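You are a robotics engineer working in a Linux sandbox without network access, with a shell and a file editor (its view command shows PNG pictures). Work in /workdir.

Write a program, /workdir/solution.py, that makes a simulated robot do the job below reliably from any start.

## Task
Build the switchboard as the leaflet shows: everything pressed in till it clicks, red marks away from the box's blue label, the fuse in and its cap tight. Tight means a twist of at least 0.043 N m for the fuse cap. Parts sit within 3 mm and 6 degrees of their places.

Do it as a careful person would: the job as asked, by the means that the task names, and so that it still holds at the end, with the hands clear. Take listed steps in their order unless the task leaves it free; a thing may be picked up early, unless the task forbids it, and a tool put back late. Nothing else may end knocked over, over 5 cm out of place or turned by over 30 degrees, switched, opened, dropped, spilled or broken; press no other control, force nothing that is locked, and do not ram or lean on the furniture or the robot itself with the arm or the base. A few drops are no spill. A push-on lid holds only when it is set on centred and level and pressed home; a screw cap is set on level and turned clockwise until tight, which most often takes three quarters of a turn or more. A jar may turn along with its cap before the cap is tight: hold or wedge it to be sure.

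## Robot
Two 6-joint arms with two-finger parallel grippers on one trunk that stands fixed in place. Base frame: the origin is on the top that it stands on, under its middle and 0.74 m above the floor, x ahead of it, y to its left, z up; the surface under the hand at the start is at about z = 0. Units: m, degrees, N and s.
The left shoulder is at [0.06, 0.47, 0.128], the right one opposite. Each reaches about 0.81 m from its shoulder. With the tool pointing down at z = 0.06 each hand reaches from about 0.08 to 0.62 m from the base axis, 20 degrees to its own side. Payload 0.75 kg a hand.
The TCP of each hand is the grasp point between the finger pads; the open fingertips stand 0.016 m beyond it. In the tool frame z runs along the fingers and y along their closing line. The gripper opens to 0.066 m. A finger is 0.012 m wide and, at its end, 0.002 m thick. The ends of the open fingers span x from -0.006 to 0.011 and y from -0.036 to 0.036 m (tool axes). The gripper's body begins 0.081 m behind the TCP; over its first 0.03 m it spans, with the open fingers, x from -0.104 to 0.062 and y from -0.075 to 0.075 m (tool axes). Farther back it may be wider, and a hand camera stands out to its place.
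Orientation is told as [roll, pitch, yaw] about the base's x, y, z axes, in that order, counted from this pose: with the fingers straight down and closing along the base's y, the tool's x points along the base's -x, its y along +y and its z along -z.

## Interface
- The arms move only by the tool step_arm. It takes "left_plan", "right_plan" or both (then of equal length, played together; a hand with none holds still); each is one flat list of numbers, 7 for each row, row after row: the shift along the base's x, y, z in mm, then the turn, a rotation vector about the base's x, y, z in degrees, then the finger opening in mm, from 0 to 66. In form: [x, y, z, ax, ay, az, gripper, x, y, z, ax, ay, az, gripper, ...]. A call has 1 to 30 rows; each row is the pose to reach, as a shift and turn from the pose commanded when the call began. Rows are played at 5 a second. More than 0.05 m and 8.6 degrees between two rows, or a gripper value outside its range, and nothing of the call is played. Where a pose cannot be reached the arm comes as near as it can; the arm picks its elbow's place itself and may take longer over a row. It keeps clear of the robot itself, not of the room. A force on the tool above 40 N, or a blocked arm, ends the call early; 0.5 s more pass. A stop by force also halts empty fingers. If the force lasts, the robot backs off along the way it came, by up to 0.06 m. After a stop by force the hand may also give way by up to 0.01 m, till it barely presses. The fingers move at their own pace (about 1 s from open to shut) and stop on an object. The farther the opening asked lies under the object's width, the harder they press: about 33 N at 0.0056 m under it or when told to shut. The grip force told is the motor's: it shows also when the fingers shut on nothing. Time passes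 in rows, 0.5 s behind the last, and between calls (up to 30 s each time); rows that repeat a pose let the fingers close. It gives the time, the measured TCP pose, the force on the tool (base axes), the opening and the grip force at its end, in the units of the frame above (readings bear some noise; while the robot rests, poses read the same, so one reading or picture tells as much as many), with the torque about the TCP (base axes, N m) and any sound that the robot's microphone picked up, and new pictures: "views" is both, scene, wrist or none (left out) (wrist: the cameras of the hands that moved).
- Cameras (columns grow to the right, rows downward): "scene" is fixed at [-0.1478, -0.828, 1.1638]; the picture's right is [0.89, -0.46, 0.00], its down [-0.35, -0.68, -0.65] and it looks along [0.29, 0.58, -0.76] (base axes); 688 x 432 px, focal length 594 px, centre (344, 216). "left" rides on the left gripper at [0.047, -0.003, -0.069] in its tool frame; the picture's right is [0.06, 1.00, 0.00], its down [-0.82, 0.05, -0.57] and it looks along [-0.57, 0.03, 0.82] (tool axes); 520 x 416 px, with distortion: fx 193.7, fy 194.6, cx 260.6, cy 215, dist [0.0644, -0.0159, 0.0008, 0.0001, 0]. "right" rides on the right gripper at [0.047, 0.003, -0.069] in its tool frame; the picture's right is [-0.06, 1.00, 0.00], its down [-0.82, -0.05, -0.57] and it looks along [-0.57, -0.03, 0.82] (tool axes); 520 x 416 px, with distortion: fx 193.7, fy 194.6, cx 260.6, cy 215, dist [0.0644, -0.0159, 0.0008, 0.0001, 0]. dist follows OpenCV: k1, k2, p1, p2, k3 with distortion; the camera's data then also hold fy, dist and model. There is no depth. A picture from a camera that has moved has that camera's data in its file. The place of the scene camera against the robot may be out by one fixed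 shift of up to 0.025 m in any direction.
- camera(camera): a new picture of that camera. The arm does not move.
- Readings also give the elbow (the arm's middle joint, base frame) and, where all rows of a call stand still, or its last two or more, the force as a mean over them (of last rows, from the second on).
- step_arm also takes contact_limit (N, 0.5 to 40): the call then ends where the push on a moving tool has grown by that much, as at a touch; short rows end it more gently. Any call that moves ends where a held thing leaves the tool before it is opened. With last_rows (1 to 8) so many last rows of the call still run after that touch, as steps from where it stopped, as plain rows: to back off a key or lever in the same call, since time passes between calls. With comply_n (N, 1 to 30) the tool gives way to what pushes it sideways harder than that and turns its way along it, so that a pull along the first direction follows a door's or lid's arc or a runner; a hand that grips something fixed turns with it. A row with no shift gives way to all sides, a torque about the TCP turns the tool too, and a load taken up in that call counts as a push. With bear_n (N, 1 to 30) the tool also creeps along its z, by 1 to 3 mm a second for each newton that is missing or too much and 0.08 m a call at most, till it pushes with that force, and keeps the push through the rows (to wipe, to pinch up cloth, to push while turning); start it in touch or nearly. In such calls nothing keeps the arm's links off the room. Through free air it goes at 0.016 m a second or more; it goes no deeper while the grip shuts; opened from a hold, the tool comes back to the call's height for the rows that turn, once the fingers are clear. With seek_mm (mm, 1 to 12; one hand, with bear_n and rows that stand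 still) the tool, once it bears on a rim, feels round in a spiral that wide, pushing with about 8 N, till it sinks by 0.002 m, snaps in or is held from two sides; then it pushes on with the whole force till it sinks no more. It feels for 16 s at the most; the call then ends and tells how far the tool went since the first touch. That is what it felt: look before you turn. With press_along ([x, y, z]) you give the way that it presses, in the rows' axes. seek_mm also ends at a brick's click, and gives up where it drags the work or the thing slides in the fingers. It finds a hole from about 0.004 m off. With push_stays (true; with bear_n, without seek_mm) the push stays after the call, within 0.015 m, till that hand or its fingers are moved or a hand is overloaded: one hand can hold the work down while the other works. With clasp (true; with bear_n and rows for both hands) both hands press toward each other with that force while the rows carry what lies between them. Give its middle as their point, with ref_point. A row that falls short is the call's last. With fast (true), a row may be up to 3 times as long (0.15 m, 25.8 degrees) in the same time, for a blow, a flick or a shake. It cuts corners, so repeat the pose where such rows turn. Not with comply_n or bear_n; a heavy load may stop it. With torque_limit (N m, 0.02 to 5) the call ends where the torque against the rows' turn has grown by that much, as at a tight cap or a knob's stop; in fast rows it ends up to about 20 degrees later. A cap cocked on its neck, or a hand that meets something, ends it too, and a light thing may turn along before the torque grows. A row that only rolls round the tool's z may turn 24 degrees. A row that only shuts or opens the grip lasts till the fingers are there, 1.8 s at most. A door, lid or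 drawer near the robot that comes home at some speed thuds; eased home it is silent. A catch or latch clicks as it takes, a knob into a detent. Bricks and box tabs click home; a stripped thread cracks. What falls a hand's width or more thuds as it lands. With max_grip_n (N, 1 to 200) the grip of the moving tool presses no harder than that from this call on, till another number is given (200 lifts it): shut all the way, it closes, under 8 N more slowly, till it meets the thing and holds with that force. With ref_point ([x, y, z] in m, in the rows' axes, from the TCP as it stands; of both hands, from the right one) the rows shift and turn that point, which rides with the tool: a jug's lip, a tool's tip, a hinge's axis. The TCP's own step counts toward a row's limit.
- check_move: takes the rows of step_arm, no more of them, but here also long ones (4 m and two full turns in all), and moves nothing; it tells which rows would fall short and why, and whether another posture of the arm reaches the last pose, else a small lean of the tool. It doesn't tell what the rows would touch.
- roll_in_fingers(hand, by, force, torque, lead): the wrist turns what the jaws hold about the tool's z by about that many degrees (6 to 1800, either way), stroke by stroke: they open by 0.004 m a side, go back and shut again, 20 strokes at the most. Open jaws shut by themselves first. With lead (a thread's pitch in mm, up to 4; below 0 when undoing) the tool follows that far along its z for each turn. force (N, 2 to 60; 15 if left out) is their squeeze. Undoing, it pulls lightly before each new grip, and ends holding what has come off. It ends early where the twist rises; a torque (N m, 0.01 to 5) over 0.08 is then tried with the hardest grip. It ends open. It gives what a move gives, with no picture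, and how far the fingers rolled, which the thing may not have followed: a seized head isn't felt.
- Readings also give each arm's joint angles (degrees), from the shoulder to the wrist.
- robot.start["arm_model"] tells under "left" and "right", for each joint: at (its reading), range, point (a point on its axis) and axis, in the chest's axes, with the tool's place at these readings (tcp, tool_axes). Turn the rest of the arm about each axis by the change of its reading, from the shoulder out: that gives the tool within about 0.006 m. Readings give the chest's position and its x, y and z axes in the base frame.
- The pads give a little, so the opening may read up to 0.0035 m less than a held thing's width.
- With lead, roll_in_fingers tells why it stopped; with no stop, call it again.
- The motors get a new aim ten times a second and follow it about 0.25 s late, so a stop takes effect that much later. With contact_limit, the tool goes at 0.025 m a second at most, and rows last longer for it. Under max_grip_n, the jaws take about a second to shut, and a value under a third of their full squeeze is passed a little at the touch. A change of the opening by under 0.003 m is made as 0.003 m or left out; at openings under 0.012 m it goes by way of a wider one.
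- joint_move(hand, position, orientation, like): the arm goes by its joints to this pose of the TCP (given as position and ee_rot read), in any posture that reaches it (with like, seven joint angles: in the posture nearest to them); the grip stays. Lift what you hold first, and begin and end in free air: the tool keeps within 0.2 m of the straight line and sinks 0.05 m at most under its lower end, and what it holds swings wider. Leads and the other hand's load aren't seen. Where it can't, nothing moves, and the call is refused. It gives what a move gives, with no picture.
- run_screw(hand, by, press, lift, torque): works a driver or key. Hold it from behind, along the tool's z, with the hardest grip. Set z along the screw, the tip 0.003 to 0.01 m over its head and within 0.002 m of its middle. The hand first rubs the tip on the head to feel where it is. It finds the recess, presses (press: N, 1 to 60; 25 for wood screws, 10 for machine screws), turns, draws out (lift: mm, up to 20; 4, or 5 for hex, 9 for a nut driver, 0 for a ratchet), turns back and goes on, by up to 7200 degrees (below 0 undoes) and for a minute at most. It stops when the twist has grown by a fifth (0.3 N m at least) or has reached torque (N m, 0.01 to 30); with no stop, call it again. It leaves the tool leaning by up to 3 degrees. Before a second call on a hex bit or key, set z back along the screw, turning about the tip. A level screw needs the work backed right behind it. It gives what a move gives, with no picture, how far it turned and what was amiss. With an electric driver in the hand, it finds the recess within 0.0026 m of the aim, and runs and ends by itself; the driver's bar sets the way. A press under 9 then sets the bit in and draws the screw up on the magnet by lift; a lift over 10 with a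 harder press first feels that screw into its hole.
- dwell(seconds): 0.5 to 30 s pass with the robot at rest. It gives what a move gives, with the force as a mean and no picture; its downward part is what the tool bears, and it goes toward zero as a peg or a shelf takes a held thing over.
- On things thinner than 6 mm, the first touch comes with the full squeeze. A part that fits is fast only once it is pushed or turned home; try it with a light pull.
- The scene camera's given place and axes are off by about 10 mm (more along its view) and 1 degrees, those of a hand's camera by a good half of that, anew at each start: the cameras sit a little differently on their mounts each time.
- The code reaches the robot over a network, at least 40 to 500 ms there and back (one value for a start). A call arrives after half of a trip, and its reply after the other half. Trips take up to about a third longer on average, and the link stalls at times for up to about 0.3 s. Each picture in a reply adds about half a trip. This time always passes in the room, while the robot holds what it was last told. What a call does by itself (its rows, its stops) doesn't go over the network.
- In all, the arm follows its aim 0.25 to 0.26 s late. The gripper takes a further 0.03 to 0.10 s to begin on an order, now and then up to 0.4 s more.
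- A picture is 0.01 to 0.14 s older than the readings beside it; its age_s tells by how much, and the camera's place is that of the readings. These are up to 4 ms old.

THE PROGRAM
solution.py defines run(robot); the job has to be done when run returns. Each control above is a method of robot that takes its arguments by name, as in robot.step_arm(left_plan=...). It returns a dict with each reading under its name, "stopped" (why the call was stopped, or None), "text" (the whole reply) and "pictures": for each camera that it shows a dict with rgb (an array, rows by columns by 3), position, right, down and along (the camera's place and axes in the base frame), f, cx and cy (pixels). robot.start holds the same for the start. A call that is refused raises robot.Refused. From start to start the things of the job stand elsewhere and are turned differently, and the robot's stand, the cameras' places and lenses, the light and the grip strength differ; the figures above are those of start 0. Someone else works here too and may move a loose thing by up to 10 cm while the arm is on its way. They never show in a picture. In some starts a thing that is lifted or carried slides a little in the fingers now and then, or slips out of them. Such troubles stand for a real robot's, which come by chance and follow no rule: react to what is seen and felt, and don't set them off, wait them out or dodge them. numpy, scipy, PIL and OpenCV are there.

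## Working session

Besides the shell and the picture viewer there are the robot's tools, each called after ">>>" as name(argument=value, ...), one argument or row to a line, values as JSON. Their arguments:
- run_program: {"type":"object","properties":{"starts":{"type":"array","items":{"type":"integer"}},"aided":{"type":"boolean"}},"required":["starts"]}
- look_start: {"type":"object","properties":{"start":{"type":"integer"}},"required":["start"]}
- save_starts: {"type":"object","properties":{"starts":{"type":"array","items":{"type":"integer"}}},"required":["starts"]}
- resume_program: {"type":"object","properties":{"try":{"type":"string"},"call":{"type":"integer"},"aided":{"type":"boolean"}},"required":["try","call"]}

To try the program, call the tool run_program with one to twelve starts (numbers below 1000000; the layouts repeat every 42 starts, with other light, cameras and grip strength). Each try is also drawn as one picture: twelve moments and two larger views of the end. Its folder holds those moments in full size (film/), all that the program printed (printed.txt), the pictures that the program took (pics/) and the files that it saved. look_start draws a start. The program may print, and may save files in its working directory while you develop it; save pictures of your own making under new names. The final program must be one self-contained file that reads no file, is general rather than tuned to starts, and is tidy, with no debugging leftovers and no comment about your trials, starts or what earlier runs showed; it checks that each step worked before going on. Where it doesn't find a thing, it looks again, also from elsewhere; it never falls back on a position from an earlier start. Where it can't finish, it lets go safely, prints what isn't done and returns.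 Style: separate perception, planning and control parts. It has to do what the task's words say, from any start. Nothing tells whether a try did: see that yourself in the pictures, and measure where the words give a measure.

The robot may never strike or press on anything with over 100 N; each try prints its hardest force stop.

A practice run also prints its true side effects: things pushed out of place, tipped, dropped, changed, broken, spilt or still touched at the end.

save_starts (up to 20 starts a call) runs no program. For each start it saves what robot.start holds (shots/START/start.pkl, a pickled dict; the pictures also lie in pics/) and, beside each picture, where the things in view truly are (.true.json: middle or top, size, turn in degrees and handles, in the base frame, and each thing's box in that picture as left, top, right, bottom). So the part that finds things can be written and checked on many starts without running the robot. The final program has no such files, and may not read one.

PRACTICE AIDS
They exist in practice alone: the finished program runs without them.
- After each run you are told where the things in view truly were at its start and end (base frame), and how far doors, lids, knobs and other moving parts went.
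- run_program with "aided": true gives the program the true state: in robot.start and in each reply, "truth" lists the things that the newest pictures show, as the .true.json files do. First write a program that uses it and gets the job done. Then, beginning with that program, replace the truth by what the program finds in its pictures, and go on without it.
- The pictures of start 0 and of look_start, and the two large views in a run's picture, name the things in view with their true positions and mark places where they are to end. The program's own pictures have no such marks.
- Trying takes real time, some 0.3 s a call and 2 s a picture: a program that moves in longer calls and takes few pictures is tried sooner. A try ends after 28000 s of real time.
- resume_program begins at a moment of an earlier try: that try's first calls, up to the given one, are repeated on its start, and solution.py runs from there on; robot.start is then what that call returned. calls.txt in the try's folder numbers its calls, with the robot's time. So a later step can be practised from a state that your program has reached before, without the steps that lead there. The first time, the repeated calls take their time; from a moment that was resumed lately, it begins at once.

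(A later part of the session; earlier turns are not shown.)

```bash
cd /workdir; cat src/55_skills.py
```

```text
PARKED = {hand: radial_pose(hand, 0, 230, 290) for hand in HANDS}
IN_HAND = spread((0.9, 0.4, 0.9), (0.7, 1.2, 0.7))
HOPS = np.array([0 * Z, 1.2 * Y, -1.2 * Y, 1.6 * X, -1.6 * X, 0 * Z])
TIGHT = 2 * 0.043  # N m
CAP_OPENING = 30.0
BOX_CREEP = spread((2, 2, 0), (0, 0, 1))


class Worker:
    """Looks, takes and sets down, with the map kept up to date."""

    def __init__(self, robot):
        self.robot, self.world = robot, World()
        self.planner = Planner(self.world)
        self.arms = {hand: Arm(robot, hand) for hand in HANDS}
        self.busy, self.load, self.width, self.failed_grips = None, None, 0.0, []
        self.troubles = Trouble, robot.Refused, np.linalg.LinAlgError

    def where(self, hand):
        return self.world.hand_pose(hand, self.arms[hand].joints)

    def check_load(self, hand):
        """Notices where the carried part has left the fingers."""
        if self.load is not None and self.arms[hand].opening < max(self.width - 8, 0.25 * self.width):
            thing, self.load = self.load, None
            self.world.lose(thing, self.where(hand)[:3, 3])
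            raise Trouble(f'the {thing.kind} slipped out of the fingers')

    def follow(self, hand, path, **options):
        done = self.arms[hand].follow(path, **options)
        self.check_load(hand)
        return done

    def glide(self, hand, pose, step=12.0, **options):
        """Moves the hand straight to a pose."""
        here = self.where(hand)
        gap = untwist(inverse(here) @ pose)
        count = int(max(norm(gap[:3]) / step, norm(gap[3:]) / (4 * DEG))) + 1
        return self.follow(hand, self.world.joints_for(hand, blend(here, pose, np.arange(1, count + 1) / count)), **options)

    def rise(self, hand, height=HOVER):
        return self.glide(hand, raised(hand, shift(height * Z) @ self.where(hand), 0, 602))

    def lower(self, hand, pose, limit=6.0, step=3.0):
        """Lets the hand down to a pose in small steps. Tells how far above it something bore it up, or 0."""
        arm, height = self.arms[hand], self.where(hand)[2, 3] - pose[2, 3]
        way = np.sign(self.world.joints_for(hand, pose) - self.world.joints_for(hand, shift(Z) @ pose)) * (0, 1, 1, 0, 1, 0)
        for left in np.linspace(height, 0, int(abs(height) / step) + 2)[1:]:
            arm.press(self.world.joints_for(hand, shift(left * Z) @ pose), way)
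            self.check_load(hand)
            height = self.where(hand)[2, 3] - pose[2, 3]
            if height < 0.3:
                break
            if arm.force[2] > limit:
                note('   borne', height, arm.force)  #D
                arm.press(self.world.joints_for(hand, shift(height * Z) @ pose), way)
                return height
        return 0

    def bear(self, hand, pose, forces, floor=-np.inf):
        """Bears down with these forces in turn, over the place of a pose and no lower than a floor above it.

        Tells whether something clicked.
        """
        arm, clicks = self.arms[hand], self.arms[hand].clicks
        way = np.sign(self.world.joints_for(hand, pose) - self.world.joints_for(hand, shift(Z) @ pose)) * (0, 1, 1, 0, 1, 0)
        push = np.zeros(3)
        if not forces or self.where(hand)[2, 3] - pose[2, 3] < floor:
            return False
        for force in forces:
            height = self.where(hand)[2, 3] - pose[2, 3]
            if height < floor:
                break
            push[2] = -force
            went = arm.press(self.world.joints_for(hand, shift(height * Z) @ pose), way, push)
            note('   bear', force, arm.force, (self.where(hand) - pose)[:3, 3])  #D
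            push[:2] += 0.4 * arm.force[:2]
            if arm.clicks > clicks or not went:
                break
        arm.press(self.world.joints_for(hand, shift((self.where(hand)[2, 3] - pose[2, 3]) * Z) @ pose), 0)
        return arm.clicks > clicks

    def change_to(self, hand):
        """Gets the other hand out of this one's way."""
        if self.busy not in (None, hand):
            self.travel(self.busy, PARKED[self.busy])
        self.busy = hand

    def travel(self, hand, pose):
        """Takes the hand round the obstacles to a pose."""
        self.change_to(hand)
        arm = self.arms[hand]
        width = arm.jaws - JAW_ROOM if self.load is None else self.width
        for _ in range(2):
            paths = self.planner.routes(hand, arm.joints, pose, width, self.load)
            if self.follow(hand, next((path for path in paths if self.clears_body(hand, path, arm.jaws)), paths[0])):
                return
        raise Trouble(f'the {hand} arm was stopped on its way')

    def clears_body(self, hand, path, opening):
        """Asks the robot about a path of joint angles that comes near its own body."""
        arm, path = self.arms[hand], np.array(path)
        if not near_the_body(chain(hand, path)[0]):
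            return True
        rows = np.reshape(arm.rows(arm.aim(path[::-len(path) // 30][::-1], 0)), (-1, 7))
        rows[:, 6] = opening
        text = self.robot.check_move(**{f'{hand}_plan': rows.ravel().tolist()})['text']
        note('   check', chain(hand, path[-1])[0][:3, 3], text[:150]) if 'short' in text else 0  #D
        return 'body' not in text

    def reachable(self, hand, pose, width):
        """Rules out grips that have failed, and poses that the robot's own body is in the way of."""
        for other, failed in self.failed_grips:
            if other == hand and norm(pose[:3, 3] - failed[:3, 3]) < 15 and norm(untwist(inverse(failed) @ pose)[3:]) < 12 * DEG:
                return False
        if not near_the_body(pose):
            return True
        over = raised(hand, pose, 200, 580)
        descent = within_range(self.world.joints_for(hand, blend(over, shift(-3 * Z) @ pose, np.linspace(0, 1, 6))))
        return self.clears_body(hand, [*joint_steps(self.arms[hand].joints, descent[0]), *descent], min(width + JAW_ROOM, OPEN))

    def look(self, hand, reach=280, thorough=False):
        """Takes a picture and brings the map up to date with it."""
        view = self.arms[hand].view()
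        self.world.prepare(view)
        self.check_load(hand)
        if self.load is not None:
            self.world.track(view, self.load)
        self.world.sweep(view, reach, thorough)
        self.planner.relief.carve(view, self.world.camera(view))
        return view

    def look_at_box(self, hand):
        """Takes a picture in which the box, or most of what is in it, has to be where it is thought to be."""
        view = self.look(hand)
        if self.world.box.seen_in is not view and not self.world.measure_contents(view):
            self.rise(hand)
            self.find_box()
            raise Trouble('the box had moved')
        return view

    def survey(self):
        for hand, arm in self.arms.items():
            views = []
            for opening in (22, 44, OPEN):
                arm.set_jaws(opening)
                views.append(arm.view())
            self.world.mounts[hand], quality = find_mount(views)
            note(hand, 'mount', untwist(inverse(CAMERA_MOUNT[hand]) @ self.world.mounts[hand]) / [1, 1, 1, DEG, DEG, DEG], quality)  #D
            self.travel(hand, PARKED[hand])
        views = []
        for hand in HANDS[::-1]:
            for pose in survey_poses(hand):
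                self.travel(hand, pose)
                views.append(self.arms[hand].view())
        if not learn_world(self.world, views):
            raise Trouble('the box was not found')
        for view in views:
            self.world.sweep(view)
        for view in views:
            self.planner.relief.carve(view, self.world.camera(view))
        self.planner.relief.update(self.world)

    def take(self, thing, carry):
        """Grips a part as planned and lifts it. Tells False, with the hand still clear, if the plan is out of date."""
        world, hand, arm = self.world, carry.hand, self.arms[carry.hand]
        planned, kind = world.pose_of(thing), thing.kind
        if hand != self.busy:
            self.change_to(hand)
            if not self.reachable(hand, planned @ carry.grip, carry.width):
                return False
        arm.jaws = min(carry.width + JAW_ROOM, OPEN)
        self.travel(hand, shift(HOVER * Z) @ planned @ carry.grip)
        for height in (16, 0):
            view = self.look(hand)
            if thing.parent is not None:
                world.measure(view, thing)
            change = untwist(inverse(planned) @ world.pose_of(thing))
            note('  take', thing.kind, height, thing.seen_in is view, change / [1, 1, 1, DEG, DEG, DEG])  #D
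            if thing not in world.things or thing.kind != kind or norm(change[:3]) > 10 or norm(change[3:]) > 12 * DEG:
                self.rise(hand, HOVER - 16) if not height else None
                return False
            if height and view not in (thing.seen_in, thing.parent and thing.parent.seen_in):
                self.failed_grips.append((hand, planned @ carry.grip))
                thing.best_fit = 0
                raise Trouble(f'the {kind} is not clearly seen')
            pose = world.pose_of(thing) @ carry.grip
            if not self.glide(hand, shift(height * Z) @ pose):
                self.failed_grips.append((hand, pose))
                raise Trouble(f'the hand could not get down to the {kind}')
        for _ in range(2):
            if np.abs(self.where(hand)[:3, 3] - pose[:3, 3]).max() > 1.2:
                self.glide(hand, pose)
        miss = (inverse(self.where(hand)) @ pose)[:3, 3]
        arm.set_jaws(0)
        note('  grip', miss, 'opening', arm.opening, carry.width)  #D
        opening = arm.opening
        if not max(-5, -carry.width / 2) < opening - carry.width < 3.5:
            arm.set_jaws(carry.width + JAW_ROOM)
            self.rise(hand)
            self.failed_grips.append((hand, pose))
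            if kind == 'fuse' and thing.parent is not None and opening < 1 and thing.seen_in is not view:
                world.fuse_in_block = False
                world.lose(thing, pose[:3, 3])
            world.loosen(thing, spread((5, 5, 0), (0, 0, 10)))
            self.look(hand)
            raise Trouble(f'the grip on the {kind} is wrong')
        world.put(thing, shift(miss * (1, 0, 1)) @ inverse(carry.grip), IN_HAND, hand)
        if kind == 'knob':
            world.loosen(thing, turned(spread(0, (0, 0, 6)), inverse(thing.pose)))
        self.load, self.width = thing, carry.width
        world.fuse_in_block &= kind != 'fuse'
        self.rise(hand)
        self.look(hand)
        note('  held', untwist(thing.pose @ carry.grip) / [1, 1, 1, DEG, DEG, DEG])  #D
        return True

    def release(self, room=JAW_ROOM):
        thing, hand = self.load, self.load.parent
        pose = self.where(hand) @ thing.pose
        self.load = None
        self.arms[hand].set_jaws(self.width + room)
        self.world.put(thing, pose, spread(2, 3))
        return pose

    def set_down(self, carry):
        """Stands the carried part on the table."""
        thing, hand = self.load, carry.hand
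        self.travel(hand, shift(HOVER * Z) @ carry.target @ inverse(thing.pose))
        spin = thing.pose
        self.look(hand)
        if norm(untwist(inverse(spin) @ thing.pose)[3:]) > 8 * DEG:
            return
        lowest = off_the_table((carry.target @ inverse(thing.pose))[None], self.width)[0]
        self.glide(hand, shift(6 * Z) @ lowest)
        self.glide(hand, lowest, 3)
        pose = self.release()
        note('  set down', untwist(inverse(carry.target) @ pose) / [1, 1, 1, DEG, DEG, DEG])  #D
        self.world.put(thing, shift((pose - carry.target)[:3, 3] * (1, 1, 0)) @ carry.target, spread((2.5, 2.5, 0.25), (0.4, 0.4, 4)))
        self.rise(hand)
        self.look(hand)

    def lay_down(self):
        """Gets rid of a load that is held so awkwardly that it can't be stood anywhere."""
        thing, hand = self.load, self.load.parent
        pose = self.planner.laying_pose(thing, self.width)
        self.travel(hand, shift(HOVER * Z) @ pose)
        self.glide(hand, shift(8 * Z) @ pose)
        self.lower(hand, pose)
        self.world.lose(thing, self.release(2 * JAW_ROOM)[:3, 3])
        self.rise(hand, 2 * HOVER)

    def hand_for(self, host, pose):
        """Where the hand must be for its load to be at a pose in another thing's frame."""
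        return self.world.pose_of(host) @ pose @ inverse(self.load.pose)

    def bring(self, thing, host=None, goals=np.zeros((0, 4, 4)), costs=()):
        """Carries a part, with regrips on the table as needed, till it hangs over one of these poses in the
        host's frame, and tells which. Without goals it is stood upright on the table."""
        world, kind = self.world, thing.kind
        for _ in range(14):
            if thing not in world.things or (thing.kind != kind and host):
                raise Trouble(f'the {kind} is not where or what it seemed')
            self.planner.relief.update(world)
            carry = self.planner.next_carry(thing, world.pose_of(host) @ goals if host else goals, costs,
                                            self.reachable, self.width, host if host is not world.box else None)
            if carry is None:
                if self.load is not None and not host:
                    self.lay_down()
                raise Trouble(f'no way was found to move the {kind}')
            if self.load is None:
                self.take(thing, carry)
            elif carry.final:
                goal, grip = inverse(world.pose_of(host)) @ carry.target, thing.pose
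                self.travel(carry.hand, shift(HOVER * Z) @ self.hand_for(host, goal))
                self.look(carry.hand)
                if norm(untwist(inverse(grip) @ thing.pose)[3:]) < 8 * DEG:
                    return goal
            else:
                self.set_down(carry)
                if host is None and self.load is None and world.pose_of(thing)[2, 2] > 0.99:
                    return None
        raise Trouble(f'the {kind} could not be brought to its place')

    def misfit(self, host, pose):
        """How the load is off a pose in the host's frame."""
        return untwist(inverse(self.world.pose_of(host) @ pose) @ self.where(self.load.parent) @ self.load.pose)

    def align(self, host, pose):
        """Holds the load at a pose in the host's frame, going by the pictures."""
        hand = self.load.parent
        for _ in range(4):
            self.glide(hand, self.hand_for(host, pose))
            before = self.misfit(host, pose)
            view = self.look_at_box(hand)
            miss = self.misfit(host, pose)
            note('  align', miss / [1, 1, 1, DEG, DEG, DEG], (miss - before) / [1, 1, 1, DEG, DEG, DEG], self.load.seen_in is view)  #D
            if norm(miss[:2]) < 2.5 and norm(miss[3:]) < 1.5 * DEG:
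                return

    def hover(self, hand, pose, tolerance):
        """Brings the hand over a pose as exactly as its joints allow."""
        for _ in range(4):
            miss = untwist(inverse(self.where(hand)) @ pose)
            if norm((self.where(hand) - pose)[:2, 3]) < tolerance and norm(miss[:3]) < 3 and norm(miss[3:]) < 0.6 * DEG:
                return
            self.glide(hand, pose)

    def insert(self, host, goal, entry, forces=(), lead_in=1.0):
        """Lets the load down into its place, whose mouth it meets so far above the goal, and tells how far above
        the goal it has come to rest. Where it is borne up at the mouth, it tries close by.

        Of the forces, the first two may be used at the mouth and the others farther in.
        """
        hand = self.load.parent
        for hop in lead_in * HOPS:
            if not hop.any():
                self.align(host, shift((entry + 5) * Z) @ goal)
            pose = self.hand_for(host, shift(hop) @ goal)
            self.hover(hand, shift((entry + 4) * Z) @ pose, 0.6)
            if self.lower(hand, pose) > 1:
                self.bear(hand, pose, forces[:2], 1)
            note('  insert', hop, self.misfit(host, goal) / [1, 1, 1, DEG, DEG, DEG])  #D
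            self.world.loosen(self.world.box, BOX_CREEP / 4)
            if self.misfit(host, goal)[2] < entry - 3.5:
                self.bear(hand, self.hand_for(host, goal @ shift(self.misfit(host, goal)[:3] * (1, 1, 0))), forces[2:], 1)
                self.world.loosen(self.world.box, BOX_CREEP)
                self.look(hand)
                miss = self.misfit(host, goal)
                note('  inserted', miss / [1, 1, 1, DEG, DEG, DEG])  #D
                if miss[2] < entry - 5.5 and norm(miss[:2]) < 2.5 and norm(miss[3:]) < 6 * DEG:
                    return miss[2]
            self.rise(hand, entry + 5 - self.misfit(host, goal)[2])
        raise Trouble(f'the {self.load.kind} did not go into its place')

    def turn_cap(self, axis, steps, twists):
        """Turns the gripped cap clockwise about an upright axis by so many steps at most. Tells whether it is tight.

        That shows in the twist on the wrist, as against those felt before, or else in that the box turns along.
        """
        world, hand, arm = self.world, self.busy, self.arms[self.busy]
        start, joints, box_before, dragged = self.where(hand), arm.joints, world.box.pose, 0
        blur = 0.25 * norm(start[:2, 2])
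        for angle in TURNING_STEP * np.arange(1, steps + 1):
            spin = shift(axis) @ planar(0, 0, -angle, -CAP_PITCH * angle / (2 * np.pi)) @ shift(-axis)
            before, joints = joints, world.joints_for(hand, spin @ start)
            if not arm.press(joints, np.clip((joints - before) / DEG, -1, 1), -4 * Z):
                raise Trouble('the hand was stopped while it turned the cap')
            free_running = np.median([0.015] * 5 + twists)
            twists.append(arm.roll_torque)
            if twists[-1] - free_running < TIGHT / 2 - blur and not dragged:
                continue
            readings = [arm.roll_torque for _ in range(5) if arm.play([arm.command])]
            swing = np.r_[np.cross(Z, world.box.pose[:3, 3] - axis), Z] * 5 * DEG
            world.loosen(world.box, np.outer(swing, swing) + BOX_CREEP / 4)
            self.look(hand)
            along = -heading((inverse(box_before) @ world.box.pose)[:, 0])
            box_before, dragged = world.box.pose, (dragged + 1) * (along > 0.4 * TURNING_STEP)
            note('   twist', len(twists) * 8, np.mean(readings) - free_running, free_running, blur, 'box', along / DEG)  #D
            if np.mean(readings) - free_running > TIGHT + blur or dragged > 1:
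                return True
        return False

    def grip_cap(self, host, grip, hand):
        """Grips the cap that sits on its neck. The jaws shut about the neck's axis, which centres a loose cap."""
        world, arm = self.world, self.arms[hand]
        arm.jaws = CAP_OPENING
        self.travel(hand, shift(HOVER * Z) @ world.pose_of(host) @ grip)
        for height in (15, 0):
            self.look_at_box(hand)
            self.glide(hand, shift(height * Z) @ world.pose_of(host) @ grip)
        self.hover(hand, world.pose_of(host) @ grip, 0.6)
        arm.set_jaws(0)
        return 15 < arm.opening < 21

    def leave_cap(self):
        arm = self.arms[self.busy]
        arm.press(arm.joints, 0)
        arm.set_jaws(CAP_OPENING)
        self.rise(self.busy, 25)
        self.world.loosen(self.world.box, BOX_CREEP)

    def push_home(self, thing, spot, travel, forces):
        """Presses with the shut fingertips on a spot of a part that has so far to go, till it clicks."""
        world, clicks = self.world, self.clicks()
        hand, pose = self.planner.poke(apply(world.pose_of(thing), spot), [thing], sorted(HANDS, key=lambda hand: hand != self.busy))
        self.arms[hand].jaws = 0
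        if hand != self.busy or norm((self.where(hand) - pose)[:, 2]) > 0.1 or norm((self.where(hand) - pose)[:, 0]) > 0.1:
            self.travel(hand, shift(HOVER * Z) @ pose)
            before = world.pose_of(thing)
            self.look_at_box(hand)
            pose = world.pose_of(thing) @ inverse(before) @ pose
        self.arms[hand].set_jaws(0)
        self.glide(hand, shift(5 * Z) @ pose)
        self.lower(hand, shift(-(travel + 3) * Z) @ pose, 4)
        if self.clicks() == clicks:
            self.bear(hand, pose, forces)
        self.rise(hand, 20)
        self.arms[hand].jaws = OPEN
        self.rise(hand, HOVER - 20)
        world.loosen(world.box, BOX_CREEP)

    def clicks(self):
        return sum(arm.clicks for arm in self.arms.values())

    def look_at(self, point, tried, facing=Z, distances=(150, 200, 260), without=(), thorough=False):
        """Looks at a point from a place unlike those tried before; gives the picture, or None."""
        hands = HANDS if self.load is None else [self.load.parent]
        choices = itertools.islice(self.planner.viewpoints(point, facing, distances, tried, hands, without), 8)
        choice = next((choice for choice in choices if self.reachable(*choice, OPEN)), None)
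        if choice is None:
            return None
        if self.load is None:
            self.arms[choice[0]].jaws = OPEN
        self.travel(*choice)
        view = self.look(choice[0], 400, thorough)
        tried.append(self.world.camera(view)[:3, 3])
        return view

    def inspect(self, thing, margin):
        """Looks at a part's face till its kind and the side of its mark are clear."""
        tried = []
        while thing in self.world.things and thing.certainty < margin and len(tried) < 3:
            pose = self.world.pose_of(thing)
            if not self.look_at(apply(pose, thing.shape.high * Z), tried, pose[:3, 2], without=[thing]):
                return
            note('  inspect', thing.kind, thing.kind_margin, thing.turn_margin)  #D

    def find_box(self):
        tried, box = [], self.world.box
        for _ in range(4):
            view = self.look_at(apply(box.pose, 60 * Z), tried, distances=(260, 300))
            if view and self.world.refind_box(view):
                return
        raise Trouble('the box is lost')

    def search(self, found):
        """Looks where something was lost, at what is unexplained, and all over the table, till found() holds."""
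        world, tried = self.world, []
        note('  SEARCH', world.last_loss, np.round(world.open_riddles()[:8]).tolist())  #D
        for _ in range(3 * (world.last_loss is not None)):
            self.look_at(world.last_loss, tried, distances=(240, 290), thorough=True)
            if found():
                return True
        for azimuth in (8, -8):
            for place in [place for place in world.open_riddles() if self.planner.in_the_open(place)][:8]:
                if self.look_at(place, [], thorough=True) and found():
                    return True
            for thing in world.standing():
                if thing.parent is None and thing.best_fit < 0.85:
                    world.remove(thing)
            for hand in HANDS:
                self.arms[hand].jaws = OPEN
                for pose in survey_poses(hand, azimuth):
                    self.travel(hand, pose)
                    self.look(hand, 400, True)
                    if found():
                        return True
        return False

    def recover(self):
        """Gets the hand clear after a trouble, and stands its load on the table."""
        if self.busy and self.where(self.busy)[2, 3] < 90:
            self.rise(self.busy, 110 - self.where(self.busy)[2, 3])
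        if self.load is not None:
            self.bring(self.load)

    def withdraw(self):
        """Leaves the hands empty and clear of everything, as far as that can be done."""
        for move in (self.recover, self.recover, lambda: self.busy and self.travel(self.busy, PARKED[self.busy])):
            with contextlib.suppress(*self.troubles):
                move()
```

```bash
cd /workdir; cat src/40_planning.py
```

```text
# ======================================================================================================
# Planning
# ======================================================================================================

HOVER, JAW_ROOM = 40.0, 14.0
LEAFLET_SLOPE = 1.42


class Grips:
    """Ways to pinch a part: the tool's poses in the part's frame, the widths, and what speaks against each.

    A pinch is its middle, the closing line, the width, how far the tips reach past the middle, and its cost.
    """

    def __init__(self, pinches):
        poses, widths, costs = [], [], []
        for middle, closing, width, depth, cost in pinches:
            first = X if abs(closing[2]) > 0.9 else -Z
            for across in (closing, -closing):
                along = turn(np.arange(48)[:, None] * 7.5 * DEG * across) @ first
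                if middle[2] < 15 and 38 < width < 39:
                    along = along[along[:, 2] > -0.1]
                rotation = np.stack([np.cross(across, along), np.broadcast_to(across, along.shape), along], -1)
                poses += list(rigid(rotation, middle + depth * along) @ shift(-TIP))
                widths += [width] * len(along)
                costs += [cost] * len(along)
        self.poses, self.widths, self.costs = np.array(poses), np.array(widths), np.array(costs)


def module_pinches(kind):
    half, top = SHAPES[kind].high[0], min(SHAPES[kind].high[2], 34)
    pinches = [((0, 0, 26.5), Y, 45, 6, 0), ((0, 0, 26.5), X, 2 * half, 3.5, 1), ((0, 0, 11), Y, 38.2, 6, 2)]
    pinches += [((0, y, 26.5), X, 2 * half, 3.5, 5) for y in both(17)]
    if kind in WIDE:
        return pinches + [((x, 0, 26.5), Y, 45, 5, 5) for x in both(17)]
    return pinches + [((0, y, top / 2), Z, top, 5, 4 + abs(y) / 5) for y in (0, -14, 14)]


def round_pinches(height, width, depth, cost=0):
    return [((0, 0, height), turn(angle * DEG * Z) @ X, width, depth, cost) for angle in range(0, 180, 15)]


GRIPS = {kind: Grips(module_pinches(kind)) for kind in NARROW + WIDE}
GRIPS.update({
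    'frame': Grips([((x, 0, height), Y, 58.6, depth, abs(x) / 20 + cost) for x in (0, -25, 25, -50, 50)
                    for height, depth, cost in ((5, 2.8, 0), (6, 1.5, 1))]),
    'knob': Grips(round_pinches(9, 24.8, 4.5)), 'fuse cap': Grips(round_pinches(11, 18.3, 5)),
    'fuse': Grips(round_pinches(26, 6, 2) + [((0, 0, z), Y, 6, -2, 4) for z in (6, 26)])})
TURNING_GRIPS = Grips([((0, 0, 12), Y, 18.3, 5.5, 0)]).poses[np.r_[0:5, 44:48]]
TURNING_STEP = 8 * DEG

POKES = Grips(round_pinches(0, 0, 0)).poses
POKES = POKES[POKES[:, 2, 2] < -0.7]


def hand_outline():
    """Points on a hand, with how they spread as the jaws open, the room they want and the least they need."""
    points, spreads = [], []
    for back in (0, 5, 11, 19, 30, 44, 60, 78):
        for x in np.linspace(TIP_REAR[0] + EDGE_REAR[0] * back, TIP_FRONT[0] + EDGE_FRONT[0] * back, 2 + back // 25):
            for y in (0, JAW_ROOM / 2 + 2 + EDGE_FRONT[1] * back):
                points += [(x, side * y, TIP[2] - back) for side in both(1)]
                spreads += both(0.5)
    body = lattice(np.linspace(-104, 62, 9), np.linspace(-75, 75, 9), (-81, -115))
    rim = (np.abs(body[:, 0] + 21) > 82) | (np.abs(body[:, 1]) > 74)
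    body = body[rim | ((body[:, 2] > -90) & (np.arange(len(body)) % 4 == 0))]
    points = np.concatenate([points, body, lattice([64], (-22, 0, 22), [-57]), rod(45, (-150, -190, -230), sides=8)])
    spreads = np.pad(spreads, (0, len(points) - len(spreads)))
    back = np.minimum(TIP[2] - points[:, 2], 96)
    return points, spreads, 3.5 + 0.25 * back, 0.7 + 0.04 * back


OUTLINE, OUTLINE_SPREAD, ROOM_WANTED, ROOM_NEEDED = hand_outline()


def hand_points(poses, widths):
    """The outlines of hands at these poses, their jaws about things of these widths."""
    return apply(poses, OUTLINE) + (np.reshape(widths, (-1, 1)) * OUTLINE_SPREAD)[..., None] * poses[:, None, :3, 1]


def off_the_table(poses, widths, most=9):
    """Hand poses, raised as far as they need to be to keep clear of the table."""
    lack = (ROOM_NEEDED + 0.3 - hand_points(poses, widths)[..., 2]).max(1, initial=0)
    return shift(np.minimum(lack, most)[:, None] * Z) @ poses


class Relief:
    """How high the unknown things on the table may be, from the lines of sight that end on the bare table."""

    CELL, CORNER, SIZE = 8.0, np.array([-240.0, -840, 0]), (145, 211, 46)
    LEVELS = np.array([0, 8, 16, 28, 40, 56, 72, 96, 120, 152, 184, 224, 264, 304])

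    def __init__(self):
        self.places = lattice(*[np.arange(count) for count in self.SIZE[:2]]) * self.CELL + self.CORNER[:2]
        self.heights = np.full(len(self.places), 330.0)
        self.bare = np.zeros(len(self.places), bool)
        self.distances, self.sides = np.full(self.SIZE, 100.0), (-500, 500)

    def carve(self, view, camera):
        table = cv2.erode((view.labels == TABLE).astype(np.uint8), np.ones((4, 4), np.uint8)).astype(np.int8)
        near = norm(self.places - camera[:2, 3]) < 2.2 * camera[2, 3]
        for level in self.LEVELS[self.LEVELS < camera[2, 3] - 20]:
            cells = np.flatnonzero(near & (self.heights > level))
            points = np.c_[self.places[cells], np.full(len(cells), level)]
            steep = norm(points[:, :2] - camera[:2, 3]) < 3 * (camera[2, 3] - level)
            free = cells[steep & (view.label_at(apply(inverse(camera), points), table) == 1)]
            self.heights[free], self.bare[free] = level, self.bare[free] | (level == 0)

    def update(self, world):
        """Leaves out what is known by its shape, and what lies beside the table, and works out the distances."""
        flat, grid = np.pad(self.places, ((0, 0), (0, 1))), self.SIZE[:2]
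        for thing in world.standing():
            pose = world.pose_of(thing)
            gaps = thing.shape.distance(apply(inverse(pose), flat + apply(pose, thing.shape.middle)[2] * Z))
            self.heights[gaps < 20], self.bare[gaps < 8] = 0, True
        for middle, radius in FEET:
            self.heights[norm(self.places - middle) < radius + 25] = 0
        heights = ndimage.grey_opening(self.heights.reshape(grid), (2, 2))
        bare, ahead = ndimage.binary_opening(self.bare.reshape(grid)), self.places[:, 0].reshape(grid)
        covered = ~bare & (ndimage.uniform_filter1d(1.0 * bare, 15, axis=0, origin=-7) < 0.2) & (ahead > 400)
        foot = ndimage.median_filter(np.where(covered, ahead, np.inf).min(0), 5)
        heights = np.where(ahead >= foot, np.minimum(LEAFLET_SLOPE * (ahead - foot + self.CELL), 330), heights)
        sides = np.flatnonzero(bare.sum(0) > 25)
        self.sides = sides[[0, -1]] * self.CELL + self.CORNER[1]
        heights[:, :sides[0] + 3] = heights[:, sides[-1] - 2:] = heights[ahead < FEET[1][0][0]] = 0
        solid = np.arange(self.SIZE[2]) * self.CELL < heights[..., None]
        self.distances = ndimage.distance_transform_edt(~solid) * self.CELL

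    def distance(self, points):
        cells = np.clip(np.rint((points - self.CORNER) / self.CELL).astype(int), 0, np.array(self.SIZE) - 1)
        return self.distances[cells[..., 0], cells[..., 1], cells[..., 2]]


class Carry:
    """One carry of a part: with which hand and grip, and to where."""

    def __init__(self, hand, grip, width, target, final, cost):
        self.hand, self.grip, self.width, self.target, self.final, self.cost = hand, grip, width, target, final, cost


class Planner:
    """Chooses grips, places to set things down, viewpoints, and the ways between."""

    def __init__(self, world):
        self.world, self.relief = world, Relief()

    def gaps(self, points, without=(), horizon=30):
        """How far points are from the things and the robot's own posts, up to a horizon."""
        flat = points.reshape(-1, 3)
        gaps = np.minimum(self.relief.distance(flat), horizon)
        x, y, z = np.array(flat.T, np.float32)
        for middle, radius in POSTS:
            near = np.flatnonzero((x < middle[0] + radius + horizon) & (np.abs(y - middle[1]) < radius + horizon))
            gaps[near] = np.minimum(gaps[near], norm(flat[near, :2] - middle) - radius)
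        low = np.flatnonzero(z < 80 + horizon)
        x, y, z = x[low], y[low], z[low]
        for shape, pose in FOOTINGS:
            near = low[(x < pose[0, 3] + shape.high[0] + horizon) & (np.abs(y - pose[1, 3]) < shape.high[1] + horizon)]
            gaps[near] = np.minimum(gaps[near], shape.gap(flat[near] - pose[:3, 3]))
        for thing in self.world.standing():
            if thing not in without:
                pose = self.world.pose_of(thing)
                corners = apply(pose, thing.shape.corners)
                least, most = (corners.min(0) - horizon).tolist(), (corners.max(0) + horizon).tolist()
                near = low[(x > least[0]) & (x < most[0]) & (y > least[1]) & (y < most[1]) & (z < most[2])]
                gaps[near] = np.minimum(gaps[near], thing.shape.distance(apply(inverse(pose), flat[near])))
        return gaps.reshape(points.shape[:-1])

    def crowding(self, poses, widths, without=()):
        """For hand poses, how much room is lacking: 0 with all that is wanted, 1 with just what is needed."""
        points = hand_points(poses, widths)
        crowding = ((ROOM_WANTED - points[..., 2]) / (ROOM_WANTED - ROOM_NEEDED)).max(1, initial=0)
        fit = crowding <= 1
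        lack = (ROOM_WANTED - self.gaps(points[fit], without)) / (ROOM_WANTED - ROOM_NEEDED)
        crowding[fit] = np.maximum(crowding[fit], lack.max(1, initial=0))
        return crowding

    def room_cost(self, poses, widths, without=()):
        crowding = self.crowding(poses, widths, without)
        return np.where(crowding > 1, np.inf, 5 * crowding ** 2)

    def posture_cost(self, hand, poses):
        """Grows toward the end of the arm's reach, the joints' stops and the straight wrist."""
        joints = self.world.joints_for(hand, poses) / DEG
        spare = np.minimum(joints - JOINT_RANGE[:, 0] / DEG, JOINT_RANGE[:, 1] / DEG - joints).min(-1)
        lack = np.stack([(18 - spare) / 13, (50 - joints[..., 2]) / 26, (35 - joints[..., 4]) / 22]).clip(0)
        return np.where(lack.max(0) > 1, np.inf, 3 * (lack ** 2).sum(0))

    def in_the_open(self, place):
        """Whether a place is on our side of the table, and clear of everything tall."""
        return self.relief.sides[0] < place[1] < SHOULDER['left'][1] + 30 and self.relief.distance(place + 70 * Z) > 24

    def staging_places(self, thing):
        """Free spots on the table, spread over each arm's side and the ground that both can reach."""
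        spots = lattice(np.arange(120, 521, 20), np.arange(-500, 501, 20), [12])
        room = np.min([self.gaps(spots, [thing], 90), *((spots[:, 1:2] - self.relief.sides) * (1, -1) - 40).T], 0)
        reach = np.array([norm(spots[:, :2] - SHOULDER[hand][:2]) for hand in HANDS])
        chosen = []
        for wish, count in ((-np.maximum(reach.max(0) - 560, 0), 8), (-np.abs(reach[0] - 380) / 4, 6),
                            (-np.abs(reach[1] - 380) / 4, 6)):
            worth = np.where(room > 25, room + 0.6 * wish, -np.inf)
            for _ in range(count):
                for spot in chosen:
                    worth[norm(spots - spot) < 50] = -np.inf
                if np.isfinite(worth.max()):
                    chosen.append(spots[worth.argmax()])
        return chosen

    def staging_poses(self, thing):
        """Groups of poses to set a part down in: upright, or as it rests now, or on the way between."""
        rests = thing.shape.rests
        up = -thing.pose[2, :3] if thing.parent in HANDS else self.world.pose_of(thing)[2, :3]
        now = np.argmax([rest[2, :3] @ up for rest in rests])
        useful = {0, now, *((1, 2) if now == 5 or thing.parent in HANDS else (1,) if now == 2 and len(rests) == 3 else ())}
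        useful &= set(range(len(rests)))
        if thing.kind == 'fuse':
            useful = [1]
        yaws = np.arange(0, 360, 30) * DEG
        return [planar(x, y, yaws) @ rests[k] for x, y, _ in self.staging_places(thing) for k in useful]

    def next_carry(self, thing, goals, goal_costs, allowed, width=None, host=None):
        """The first of the cheapest series of carries that brings a part to one of the goals, or None.

        Without goals it is to stand upright anywhere. A held part, of this width, keeps its grip for now.
        """
        grips, held = GRIPS[thing.kind], thing.parent in HANDS
        tools, widths, grip_costs = grips.poses, grips.widths, grips.costs
        if held:
            tools, widths = np.concatenate([tools, [inverse(thing.pose)]]), np.r_[widths, width]
            grip_costs = np.r_[grip_costs, np.inf]
        groups = [np.eye(4)[None] if held else self.world.pose_of(thing)[None], np.reshape(goals, (-1, 4, 4))]
        groups += self.staging_poses(thing)
        places, group = np.concatenate(groups), np.repeat(np.arange(len(groups)), [len(g) for g in groups])
        lean = np.arccos(np.clip(-places[:, 2, :3] @ tools[:, :3, 2].T, -1, 1))
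        level = np.abs(places[:, 2, :3] @ tools[:, :3, 1].T) < np.where(np.isfinite(grip_costs), 0.15, 0.5)
        place, tool = np.nonzero((lean < 56 * DEG) & level & (group >= held)[:, None])
        poses = places[place] @ tools[tool]
        cost = np.full((len(places), 2, len(tools)), np.inf, np.float32)
        for side, hand in enumerate(HANDS):
            within = norm(poses[:, :3, 3] - HAND_LENGTH * poses[:, :3, 2] - SHOULDER[hand]) < 625
            cost[place[within], side, tool[within]] = (
                self.posture_cost(hand, shift(HOVER * Z) @ poses[within])
                + (lean[place, tool] / DEG / np.where(group[place] == 1, 13, 45))[within] ** 2)
        ends = np.full(len(places), np.inf)
        ends[group == 1] = goal_costs
        if not len(goals):
            ends[(group > 1) & (places[:, 2, 2] > 0.99)] = 0
        checked, asked = set(), set()
        while True:
            steps, total = self._cheapest_carries(cost, ends, grip_costs, HANDS.index(thing.parent) if held else None)
            if not steps:
                return None
            unchecked = {group[index] for index, _, _ in steps} - checked
            for number in unchecked:
                members = np.flatnonzero(group == number)
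                index, tool = np.nonzero(np.isfinite(cost[members]).any(1))
                poses, as_held = places[members[index]] @ tools[tool], np.isinf(grip_costs[tool])
                poses[as_held] = off_the_table(poses[as_held], widths[tool][as_held])
                cost[members[index], :, tool] += self.room_cost(poses, widths[tool], [thing, host])[:, None]
                if number > 1:
                    points = apply(places[members], thing.shape.points[::6])
                    room = self.gaps(points, [thing]).min(1)
                    cost[members] += np.where(room < 8, np.inf, (np.maximum(30 - room, 0) / 12) ** 2)[:, None, None]
            checked |= unchecked
            if unchecked:
                continue
            for index, side, tool in set(steps) - asked:
                asked.add((index, side, tool))
                if not allowed(HANDS[side], places[index] @ tools[tool], widths[tool]):
                    cost[index, side, tool] = np.inf
            if all(np.isfinite(cost[step]) for step in steps):
                index, side, tool = steps[0 if held else 1]
                note('  plan', thing.kind, total, [(HANDS[s][0], int(group[i]), int(lean[i, t] / DEG), round(float(cost[i, s, t]), 1)) for i, s, t in steps], len(checked), len(asked))  #D
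                return Carry(HANDS[side], tools[tool], widths[tool], places[index], group[index] == 1, total)

    @staticmethod
    def _cheapest_carries(cost, ends, grip_costs, holder):
        """The takings and settings down, as (place, hand, grip), of the best way from place 0 or from a hand."""
        stages, to_go = [], ends
        for _ in range(4):
            arrive = cost + to_go[:, None, None].astype(np.float32)
            onward = arrive.min(0)
            stages.append((to_go, arrive.argmin(0), onward + grip_costs + 6))
            better = np.minimum(ends, (cost + stages[-1][2].astype(np.float32)).min((1, 2)))
            if np.allclose(better, to_go):
                break
            to_go = better
        _, target, onward = stages[-1]
        if holder is None:
            steps, place, total = [], 0, (cost[0] + onward).min()
        else:
            place = target[holder, -1]
            steps, total = [(place, holder, cost.shape[2] - 1)], cost[place, holder, -1] + stages[-1][0][place]
            stages.pop()
        if not np.isfinite(total):
            return [], total
        for _, target, onward in stages[::-1]:
            if np.isinf(ends[place]):
                side, tool = np.unravel_index((cost[place] + onward).argmin(), onward.shape)
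                steps += [(place, side, tool), (target[side, tool], side, tool)]
                place = target[side, tool]
        return steps, total

    def laying_pose(self, thing, width):
        """Where the hand, pointing down, can let its load down on the table just as it hangs."""
        height = max(-apply(rigid(DOWN) @ thing.pose, thing.shape.corners)[:, 2].min(), TIP[2] + 2)
        yaws = np.arange(0, 360, 30) * DEG
        poses = np.concatenate([planar(x, y, yaws, height) for x, y, _ in self.staging_places(thing)]) @ rigid(DOWN)
        return poses[(self.posture_cost(thing.parent, shift(HOVER * Z) @ poses) + 9 * self.crowding(poses, width)).argmin()]

    def poke(self, point, without, hands=HANDS):
        """The hand and pose in which the shut fingertips bear best on a point from above."""
        poses = shift(point) @ POKES
        lean = np.arccos(np.clip(-poses[:, 2, 2], -1, 1))
        cost = (lean / (12 * DEG)) ** 2 + self.room_cost(poses, -JAW_ROOM, without)
        costs = np.array([cost + self.posture_cost(hand, shift(HOVER * Z) @ poses) + 2 * (hand != hands[0]) for hand in hands])
        side, best = np.unravel_index(costs.argmin(), costs.shape)
        if np.isinf(costs.min()):
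            raise Trouble('a place to press is out of reach')
        return hands[side], poses[best]

    def stroke(self, seat, grips, hands, without):
        """The hand, and its poses in a seat's frame, for a long and upright clockwise turn about the seat's axis."""
        spins, options = planar(0, 0, -np.arange(0, 2 * np.pi - 1e-6, TURNING_STEP)), []
        for hand, grip in itertools.product(hands, grips):
            poses = seat @ spins @ grip
            free = self.posture_cost(hand, shift(HOVER * Z) @ poses) + self.room_cost(poses, 18, without) < 7
            counts = [np.r_[np.roll(free, -first), False].argmin() for first in range(len(free))]
            if max(counts) > 1:
                cost = (angle_between(grip[:3, 2], -Z) / (10 * DEG)) ** 2 + 40 / (max(counts) - 1)
                options.append((cost, hand, np.roll(spins, -np.argmax(counts), 0)[:max(counts)] @ grip))
        if not options:
            raise Trouble('there is no room to turn the cap')
        return min(options, key=lambda option: option[0])[1:]

    def viewpoints(self, point, facing=Z, distances=(150, 200, 260), tried=(), hands=HANDS, without=()):
        """Hands and poses from which a point is seen squarely to a face and unlike before, the best first."""
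        azimuth, height, distance, aside = lattice(np.arange(0, 360, 15) * DEG, np.array([30, 42, 55, 70, 85]) * DEG,
                                                   distances, np.array([0, 15, 28]) * DEG).T
        toward = np.c_[np.cos(azimuth) * np.cos(height), np.sin(azimuth) * np.cos(height), np.sin(height)]
        right = np.c_[-np.sin(azimuth), np.cos(azimuth), 0 * azimuth]
        along = (turn(-aside[:, None] * right) @ -toward[..., None])[..., 0]
        cameras = rigid(np.stack([right, np.cross(along, right), along], -1), point + distance[:, None] * toward)
        cost = aside - 3 * np.log(np.maximum(toward @ facing - 0.15, 1e-4) * (150 / distance) ** 2)
        for before in tried:
            cost += 6 * np.maximum(1 - norm(cameras[:, :3, 3] - before) / 90, 0)
        scene = [(thing.shape, shift(-point) @ self.world.pose_of(thing)) for thing in self.world.standing() if thing not in without]
        cost += 8 * np.isfinite(render(scene, toward)[0])
        options = []
        for hand in hands:
            poses = cameras @ inverse(self.world.mounts[hand])
            total = cost + self.posture_cost(hand, poses)
            best = np.argsort(total)[:300]
            total = total[best] + 2 * self.room_cost(shift(-15 * Z) @ poses[best], OPEN - JAW_ROOM)
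            options += [(worth, hand, pose) for worth, pose in zip(total, poses[best]) if worth < 18]
        options.sort(key=lambda option: option[0])
        while options:
            _, hand, pose = options[0]
            yield hand, pose
            options = [option for option in options if option[1] != hand or norm(option[2][:3, 3] - pose[:3, 3]) > 45]

    def routes(self, hand, joints, goal, width, load=None):
        """Paths of joint angles to a pose, straight or over a higher or nearer way, the clearest first."""
        world, options = self.world, []
        start, end = world.hand_pose(hand, joints), world.joints_for(hand, goal)
        for height, reach in ((0, 700), (100, 595), (150, 590), (220, 570), (220, 440), (300, 540), (300, 420)):
            corners = [joints, end]
            if height:
                corners[1:1] = [within_range(world.joints_for(hand, raised(hand, pose, height, reach))) for pose in (start, goal)]
            path = np.concatenate([joint_steps(a, b) for a, b in zip(corners, corners[1:])])
            poses = np.array([world.hand_pose(hand, angles) for angles in path])
            crowding = self.crowding(poses, width)
            low = apply(poses, TIP[None])
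            if load is not None:
                low = apply(poses @ load.pose, load.shape.points[::10])
            gaps = np.minimum(self.gaps(low), low[..., 2]).min(1)
            crowding = np.maximum(crowding, (28 - gaps) / 22)
            options.append((len(path) / 30 + (crowding ** 2).sum() + 50 * np.maximum(crowding - 0.9, 0).sum(), path))
        note('  route', [round(float(o[0]), 1) for o in options]) if min(o[0] for o in options) > 5 else 0  #D
        options.sort(key=lambda option: option[0])
        return [path for cost, path in options if cost < 2 * options[0][0] + 25]


POSTS = [(FEET[0][0], 40)] + [(SHOULDER[hand][:2], 70) for hand in HANDS]


def raised(hand, pose, height, reach):
    """A pose lifted to a height, and drawn in till the wrist is within a reach of the shoulder."""
    pose = shift(max(height - pose[2, 3], 0) * Z) @ pose
    wrist = pose[:3, 3] - HAND_LENGTH * pose[:3, 2] - SHOULDER[hand]
    allowed = np.sqrt(max(reach ** 2 - wrist[2] ** 2, 200 ** 2))
    return shift(min(allowed / norm(wrist[:2]) - 1, 0) * wrist * (1, 1, 0)) @ pose


def within_range(joints):
    return np.clip(joints, JOINT_RANGE[:, 0] + 5 * DEG, JOINT_RANGE[:, 1] - 5 * DEG)


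def near_the_body(poses):
    return min((norm(poses[..., :2, 3] - middle) - radius).min() for middle, radius in POSTS) < 170


def joint_steps(first, last):
    count = int((np.abs(last - first) / (np.array([3, 3, 4, 7, 5, 7]) * DEG)).max()) + 1
    return first + (last - first) * np.arange(1, count + 1)[:, None] / count


def radial_pose(hand, azimuth, reach, height, lean=0):
    """The hand pointing down, its camera toward the shoulder. The azimuth counts toward the other arm."""
    return (shift(SHOULDER[hand] * (1, 1, 0)) @ planar(0, 0, -SIDE[hand] * azimuth * DEG)
            @ rigid(turn(-lean * DEG * Y) @ DOWN, (reach, 0, height)))


def survey_poses(hand, aside=0):
    outer = hand == 'right'
    for reach, height, lean, azimuths in ((200, 270, -20, (-25, 35, 95)[not outer:]), (300, 270, 0, (85, 50, 15, -20)[:3 + outer]),
                                          (410, 250, 0, (-25, 5, 40, 75)[not outer:]), (470, 240, 20, (62, 40, 17, -5)[:3 + outer])):
        for azimuth in azimuths:
            yield radial_pose(hand, azimuth + aside, reach, height, lean)
```

```bash
cd /workdir; grep -n "^\[8[2-9][0-9] \|^\[90[0-9] " runs/034_start166/notes.txt | cut -c1-220 | head -90
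```

```text
348:[820 p172]    bear 10 [-0.9  0.1 12. ] [-1.28 -0.58 -0.31]
349:[821 p172]    bear 15 [ 0.3 -2.2 17.3] [-1.28 -0.58 -0.41]
350:[822 p172]    bear 20 [ 1.   2.7 20.5] [-1.28 -0.49 -0.51]
351:[823 p172]     heard heard: snap
352:[823 p172]    bear 24 [-0.5 -6.3 21.2] [-0.69 -0.89 -0.91]
353:[827 p173]   pushed regulator True True [-0.02  0.01  0.55 -0.04 -0.09 -0.05]
354:[827 p173]   SEATED 8 regulator True [-0.02  0.01  0.55 -0.04 -0.09 -0.05]
355:[827 p173] CHECKPOINT 5 call 827
356:[827 p173]   plan frame 11.42 [('r', 0, 15, 0.1), ('r', 1, 15, 1.8)] 2 2
357:[829 p174]   take frame 16 True [-0.03  0.03  0.03 -0.    0.02 -0.03]
358:[831 p175]   take frame 0 True [-0.08  0.05  0.06 -0.    0.03 -0.05]
359:[833 p175]   grip [0.24 0.28 0.21] opening 57.50 58.60
360:[835 p176]   held [-0.59 -0.    0.26 -0.04 -0.1  -0.08]
361:[835 p176]   plan frame 1.81 [('r', 1, 15, 1.8)] 1 1
362:[840 p178]    SLID frame 0.65 0.82 [-3.14  0.33 -2.07 -0.12  0.02 -0.04]
363:[840 p178]   align [-4.98 -0.63 -3.21  0.21 -0.09  0.02] [-3.27 -0.05  0.96 -0.09 -0.19 -0.03] True
364:[842 p179]    SLID frame 0.57 0.73 [3.08 0.01 1.68 0.7  1.14 0.59]
365:[842 p179]   align [ 4.71  1.71  5.02  0.85 -1.51 -0.32] [ 3.58 -0.14  0.44  0.84 -1.23 -0.41] True
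366:[844 p180]   align [-0.12  0.31 -2.99  0.08  0.16  0.03] [ 0.35 -0.16 -0.32 -0.13 -0.09  0.05] True
367:[848 p180]   insert [0. 0. 0.] [ 0.79 -0.67  2.43  0.33 -0.36 -0.11]
368:[849 p181]   inserted [ 0.38 -0.4   1.73  0.1  -0.02 -0.01]
369:[850 p181]    bear 10 [-2.7 -5.2  9.1] [0.42 0.38 0.41]
370:[851 p181]    bear 15 [-0.4 -0.5 15. ] [0.43 0.28 0.41]
371:[852 p181]    bear 20 [-0.5 -1.7 16.4] [ 0.23 -0.11  0.32]
372:[853 p181]    bear 24 [ 0.2 -0.6 21.2] [ 0.32 -0.31  0.01]
373:[854 p181]    bear 28 [-0.2 -0.7 21.1] [ 0.22 -0.41  0.01]
374:[855 p181]    bear 32 [ 0.1  1.5 25.9] [ 0.12 -0.71 -2.  ]
375:[856 p181]    bear 35 [ 3.5  6.3 33.6] [ 0.12 -0.7  -3.1 ]
376:[857 p181]    bear 35 [-2.8 -5.  26.1] [ 0.12 -0.7  -3.  ]
377:[870 p183]    borne 6.70 [-1.9  3.4  8.1]
378:[872 p183]    bear 10 [-2.2  1.6 11.3] [-3.84 -0.57 -1.87]
379:[873 p183]    bear 15 [-1.4 -0.4 13.6] [-5.64 -0.92 -4.57]
380:[874 p183]    bear 20 [-3.   3.7 23. ] [-5.63 -1.   -4.77]
381:[875 p183]    bear 24 [-2.4 -0.5 24.7] [-5.63 -1.09 -4.87]
382:[876 p183]    bear 28 [-2.6  2.3 32.4] [-5.83 -1.09 -5.07]
383:[877 p183] stop left stops so far: 1, the hardest at 42 N | stopped in row 4 (left hand): the force on the tool passed its limit at 42 N (the readings are from after the stop); the commanded pose is now the measured 
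384:[877 p183]    bear 32 [ 0.7 -0.5  1.3] [-7.52 -2.38 -4.58]
385:[881 p184]   pushed frame True False [ 0.09  0.31  1.32 -0.02  0.02 -0.05]
386:[881 p184] TROUBLE a place to press is out of reach
387:[884 p184]    borne 6.17 [-4.3  5.1  9.2]
388:[886 p184]    bear 10 [-2.3  0.8 11.6] [-0.96 -0.38  0.25]
389:[887 p184]    bear 15 [-2.  -0.4 13.6] [-3.58 -0.59 -2.7 ]
390:[888 p184]    bear 20 [-2.2  2.5 21.9] [-3.67 -0.52 -3.23]
391:[889 p184]    bear 24 [-2.5  2.8 24.8] [-5.68 -1.22 -5.  ]
392:[890 p184]    bear 28 [-3.9  2.  29. ] [-5.67 -2.11 -4.9 ]
393:[891 p184]    bear 32 [-0.9  2.1 32.7] [-5.67 -2.21 -4.99]
394:[892 p184]    bear 35 [-0.8  1.6 37.9] [-5.67 -2.31 -5.  ]
395:[893 p184]    bear 35 [-2.   0.4 38. ] [-5.67 -2.32 -5.  ]
396:[897 p185]   pushed frame True False [-0.03  0.19  1.57  0.13 -0.19 -0.16]
397:[897 p185] TROUBLE a place to press is out of reach
398:[900 p185]    borne 8.70 [-2.1  0.1  5.3]
399:[902 p185]    bear 10 [-1.2 -1.9  7.9] [-2.65 -0.05 -1.13]
400:[903 p185]    bear 15 [-2.5  1.3 13.6] [-3.04 -0.16 -2.56]
401:[904 p185]    bear 20 [-1.8 -1.1 18. ] [-5.96 -0.55 -5.32]
402:[905 p185]    bear 24 [-1.5 -0.6 21.7] [-6.14 -3.   -5.23]
403:[906 p185]    bear 28 [-1.1  0.2 25. ] [-6.14 -3.01 -5.32]
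404:[907 p185]    bear 32 [ 0.2  1.1 29.8] [-6.14 -3.01 -5.32]
405:[908 p185]    bear 35 [-0.4  0.1 34.4] [-6.14 -3.02 -5.32]
406:[909 p185]    bear 35 [-0.8  1.  33.8] [-6.14 -3.02 -5.32]
```

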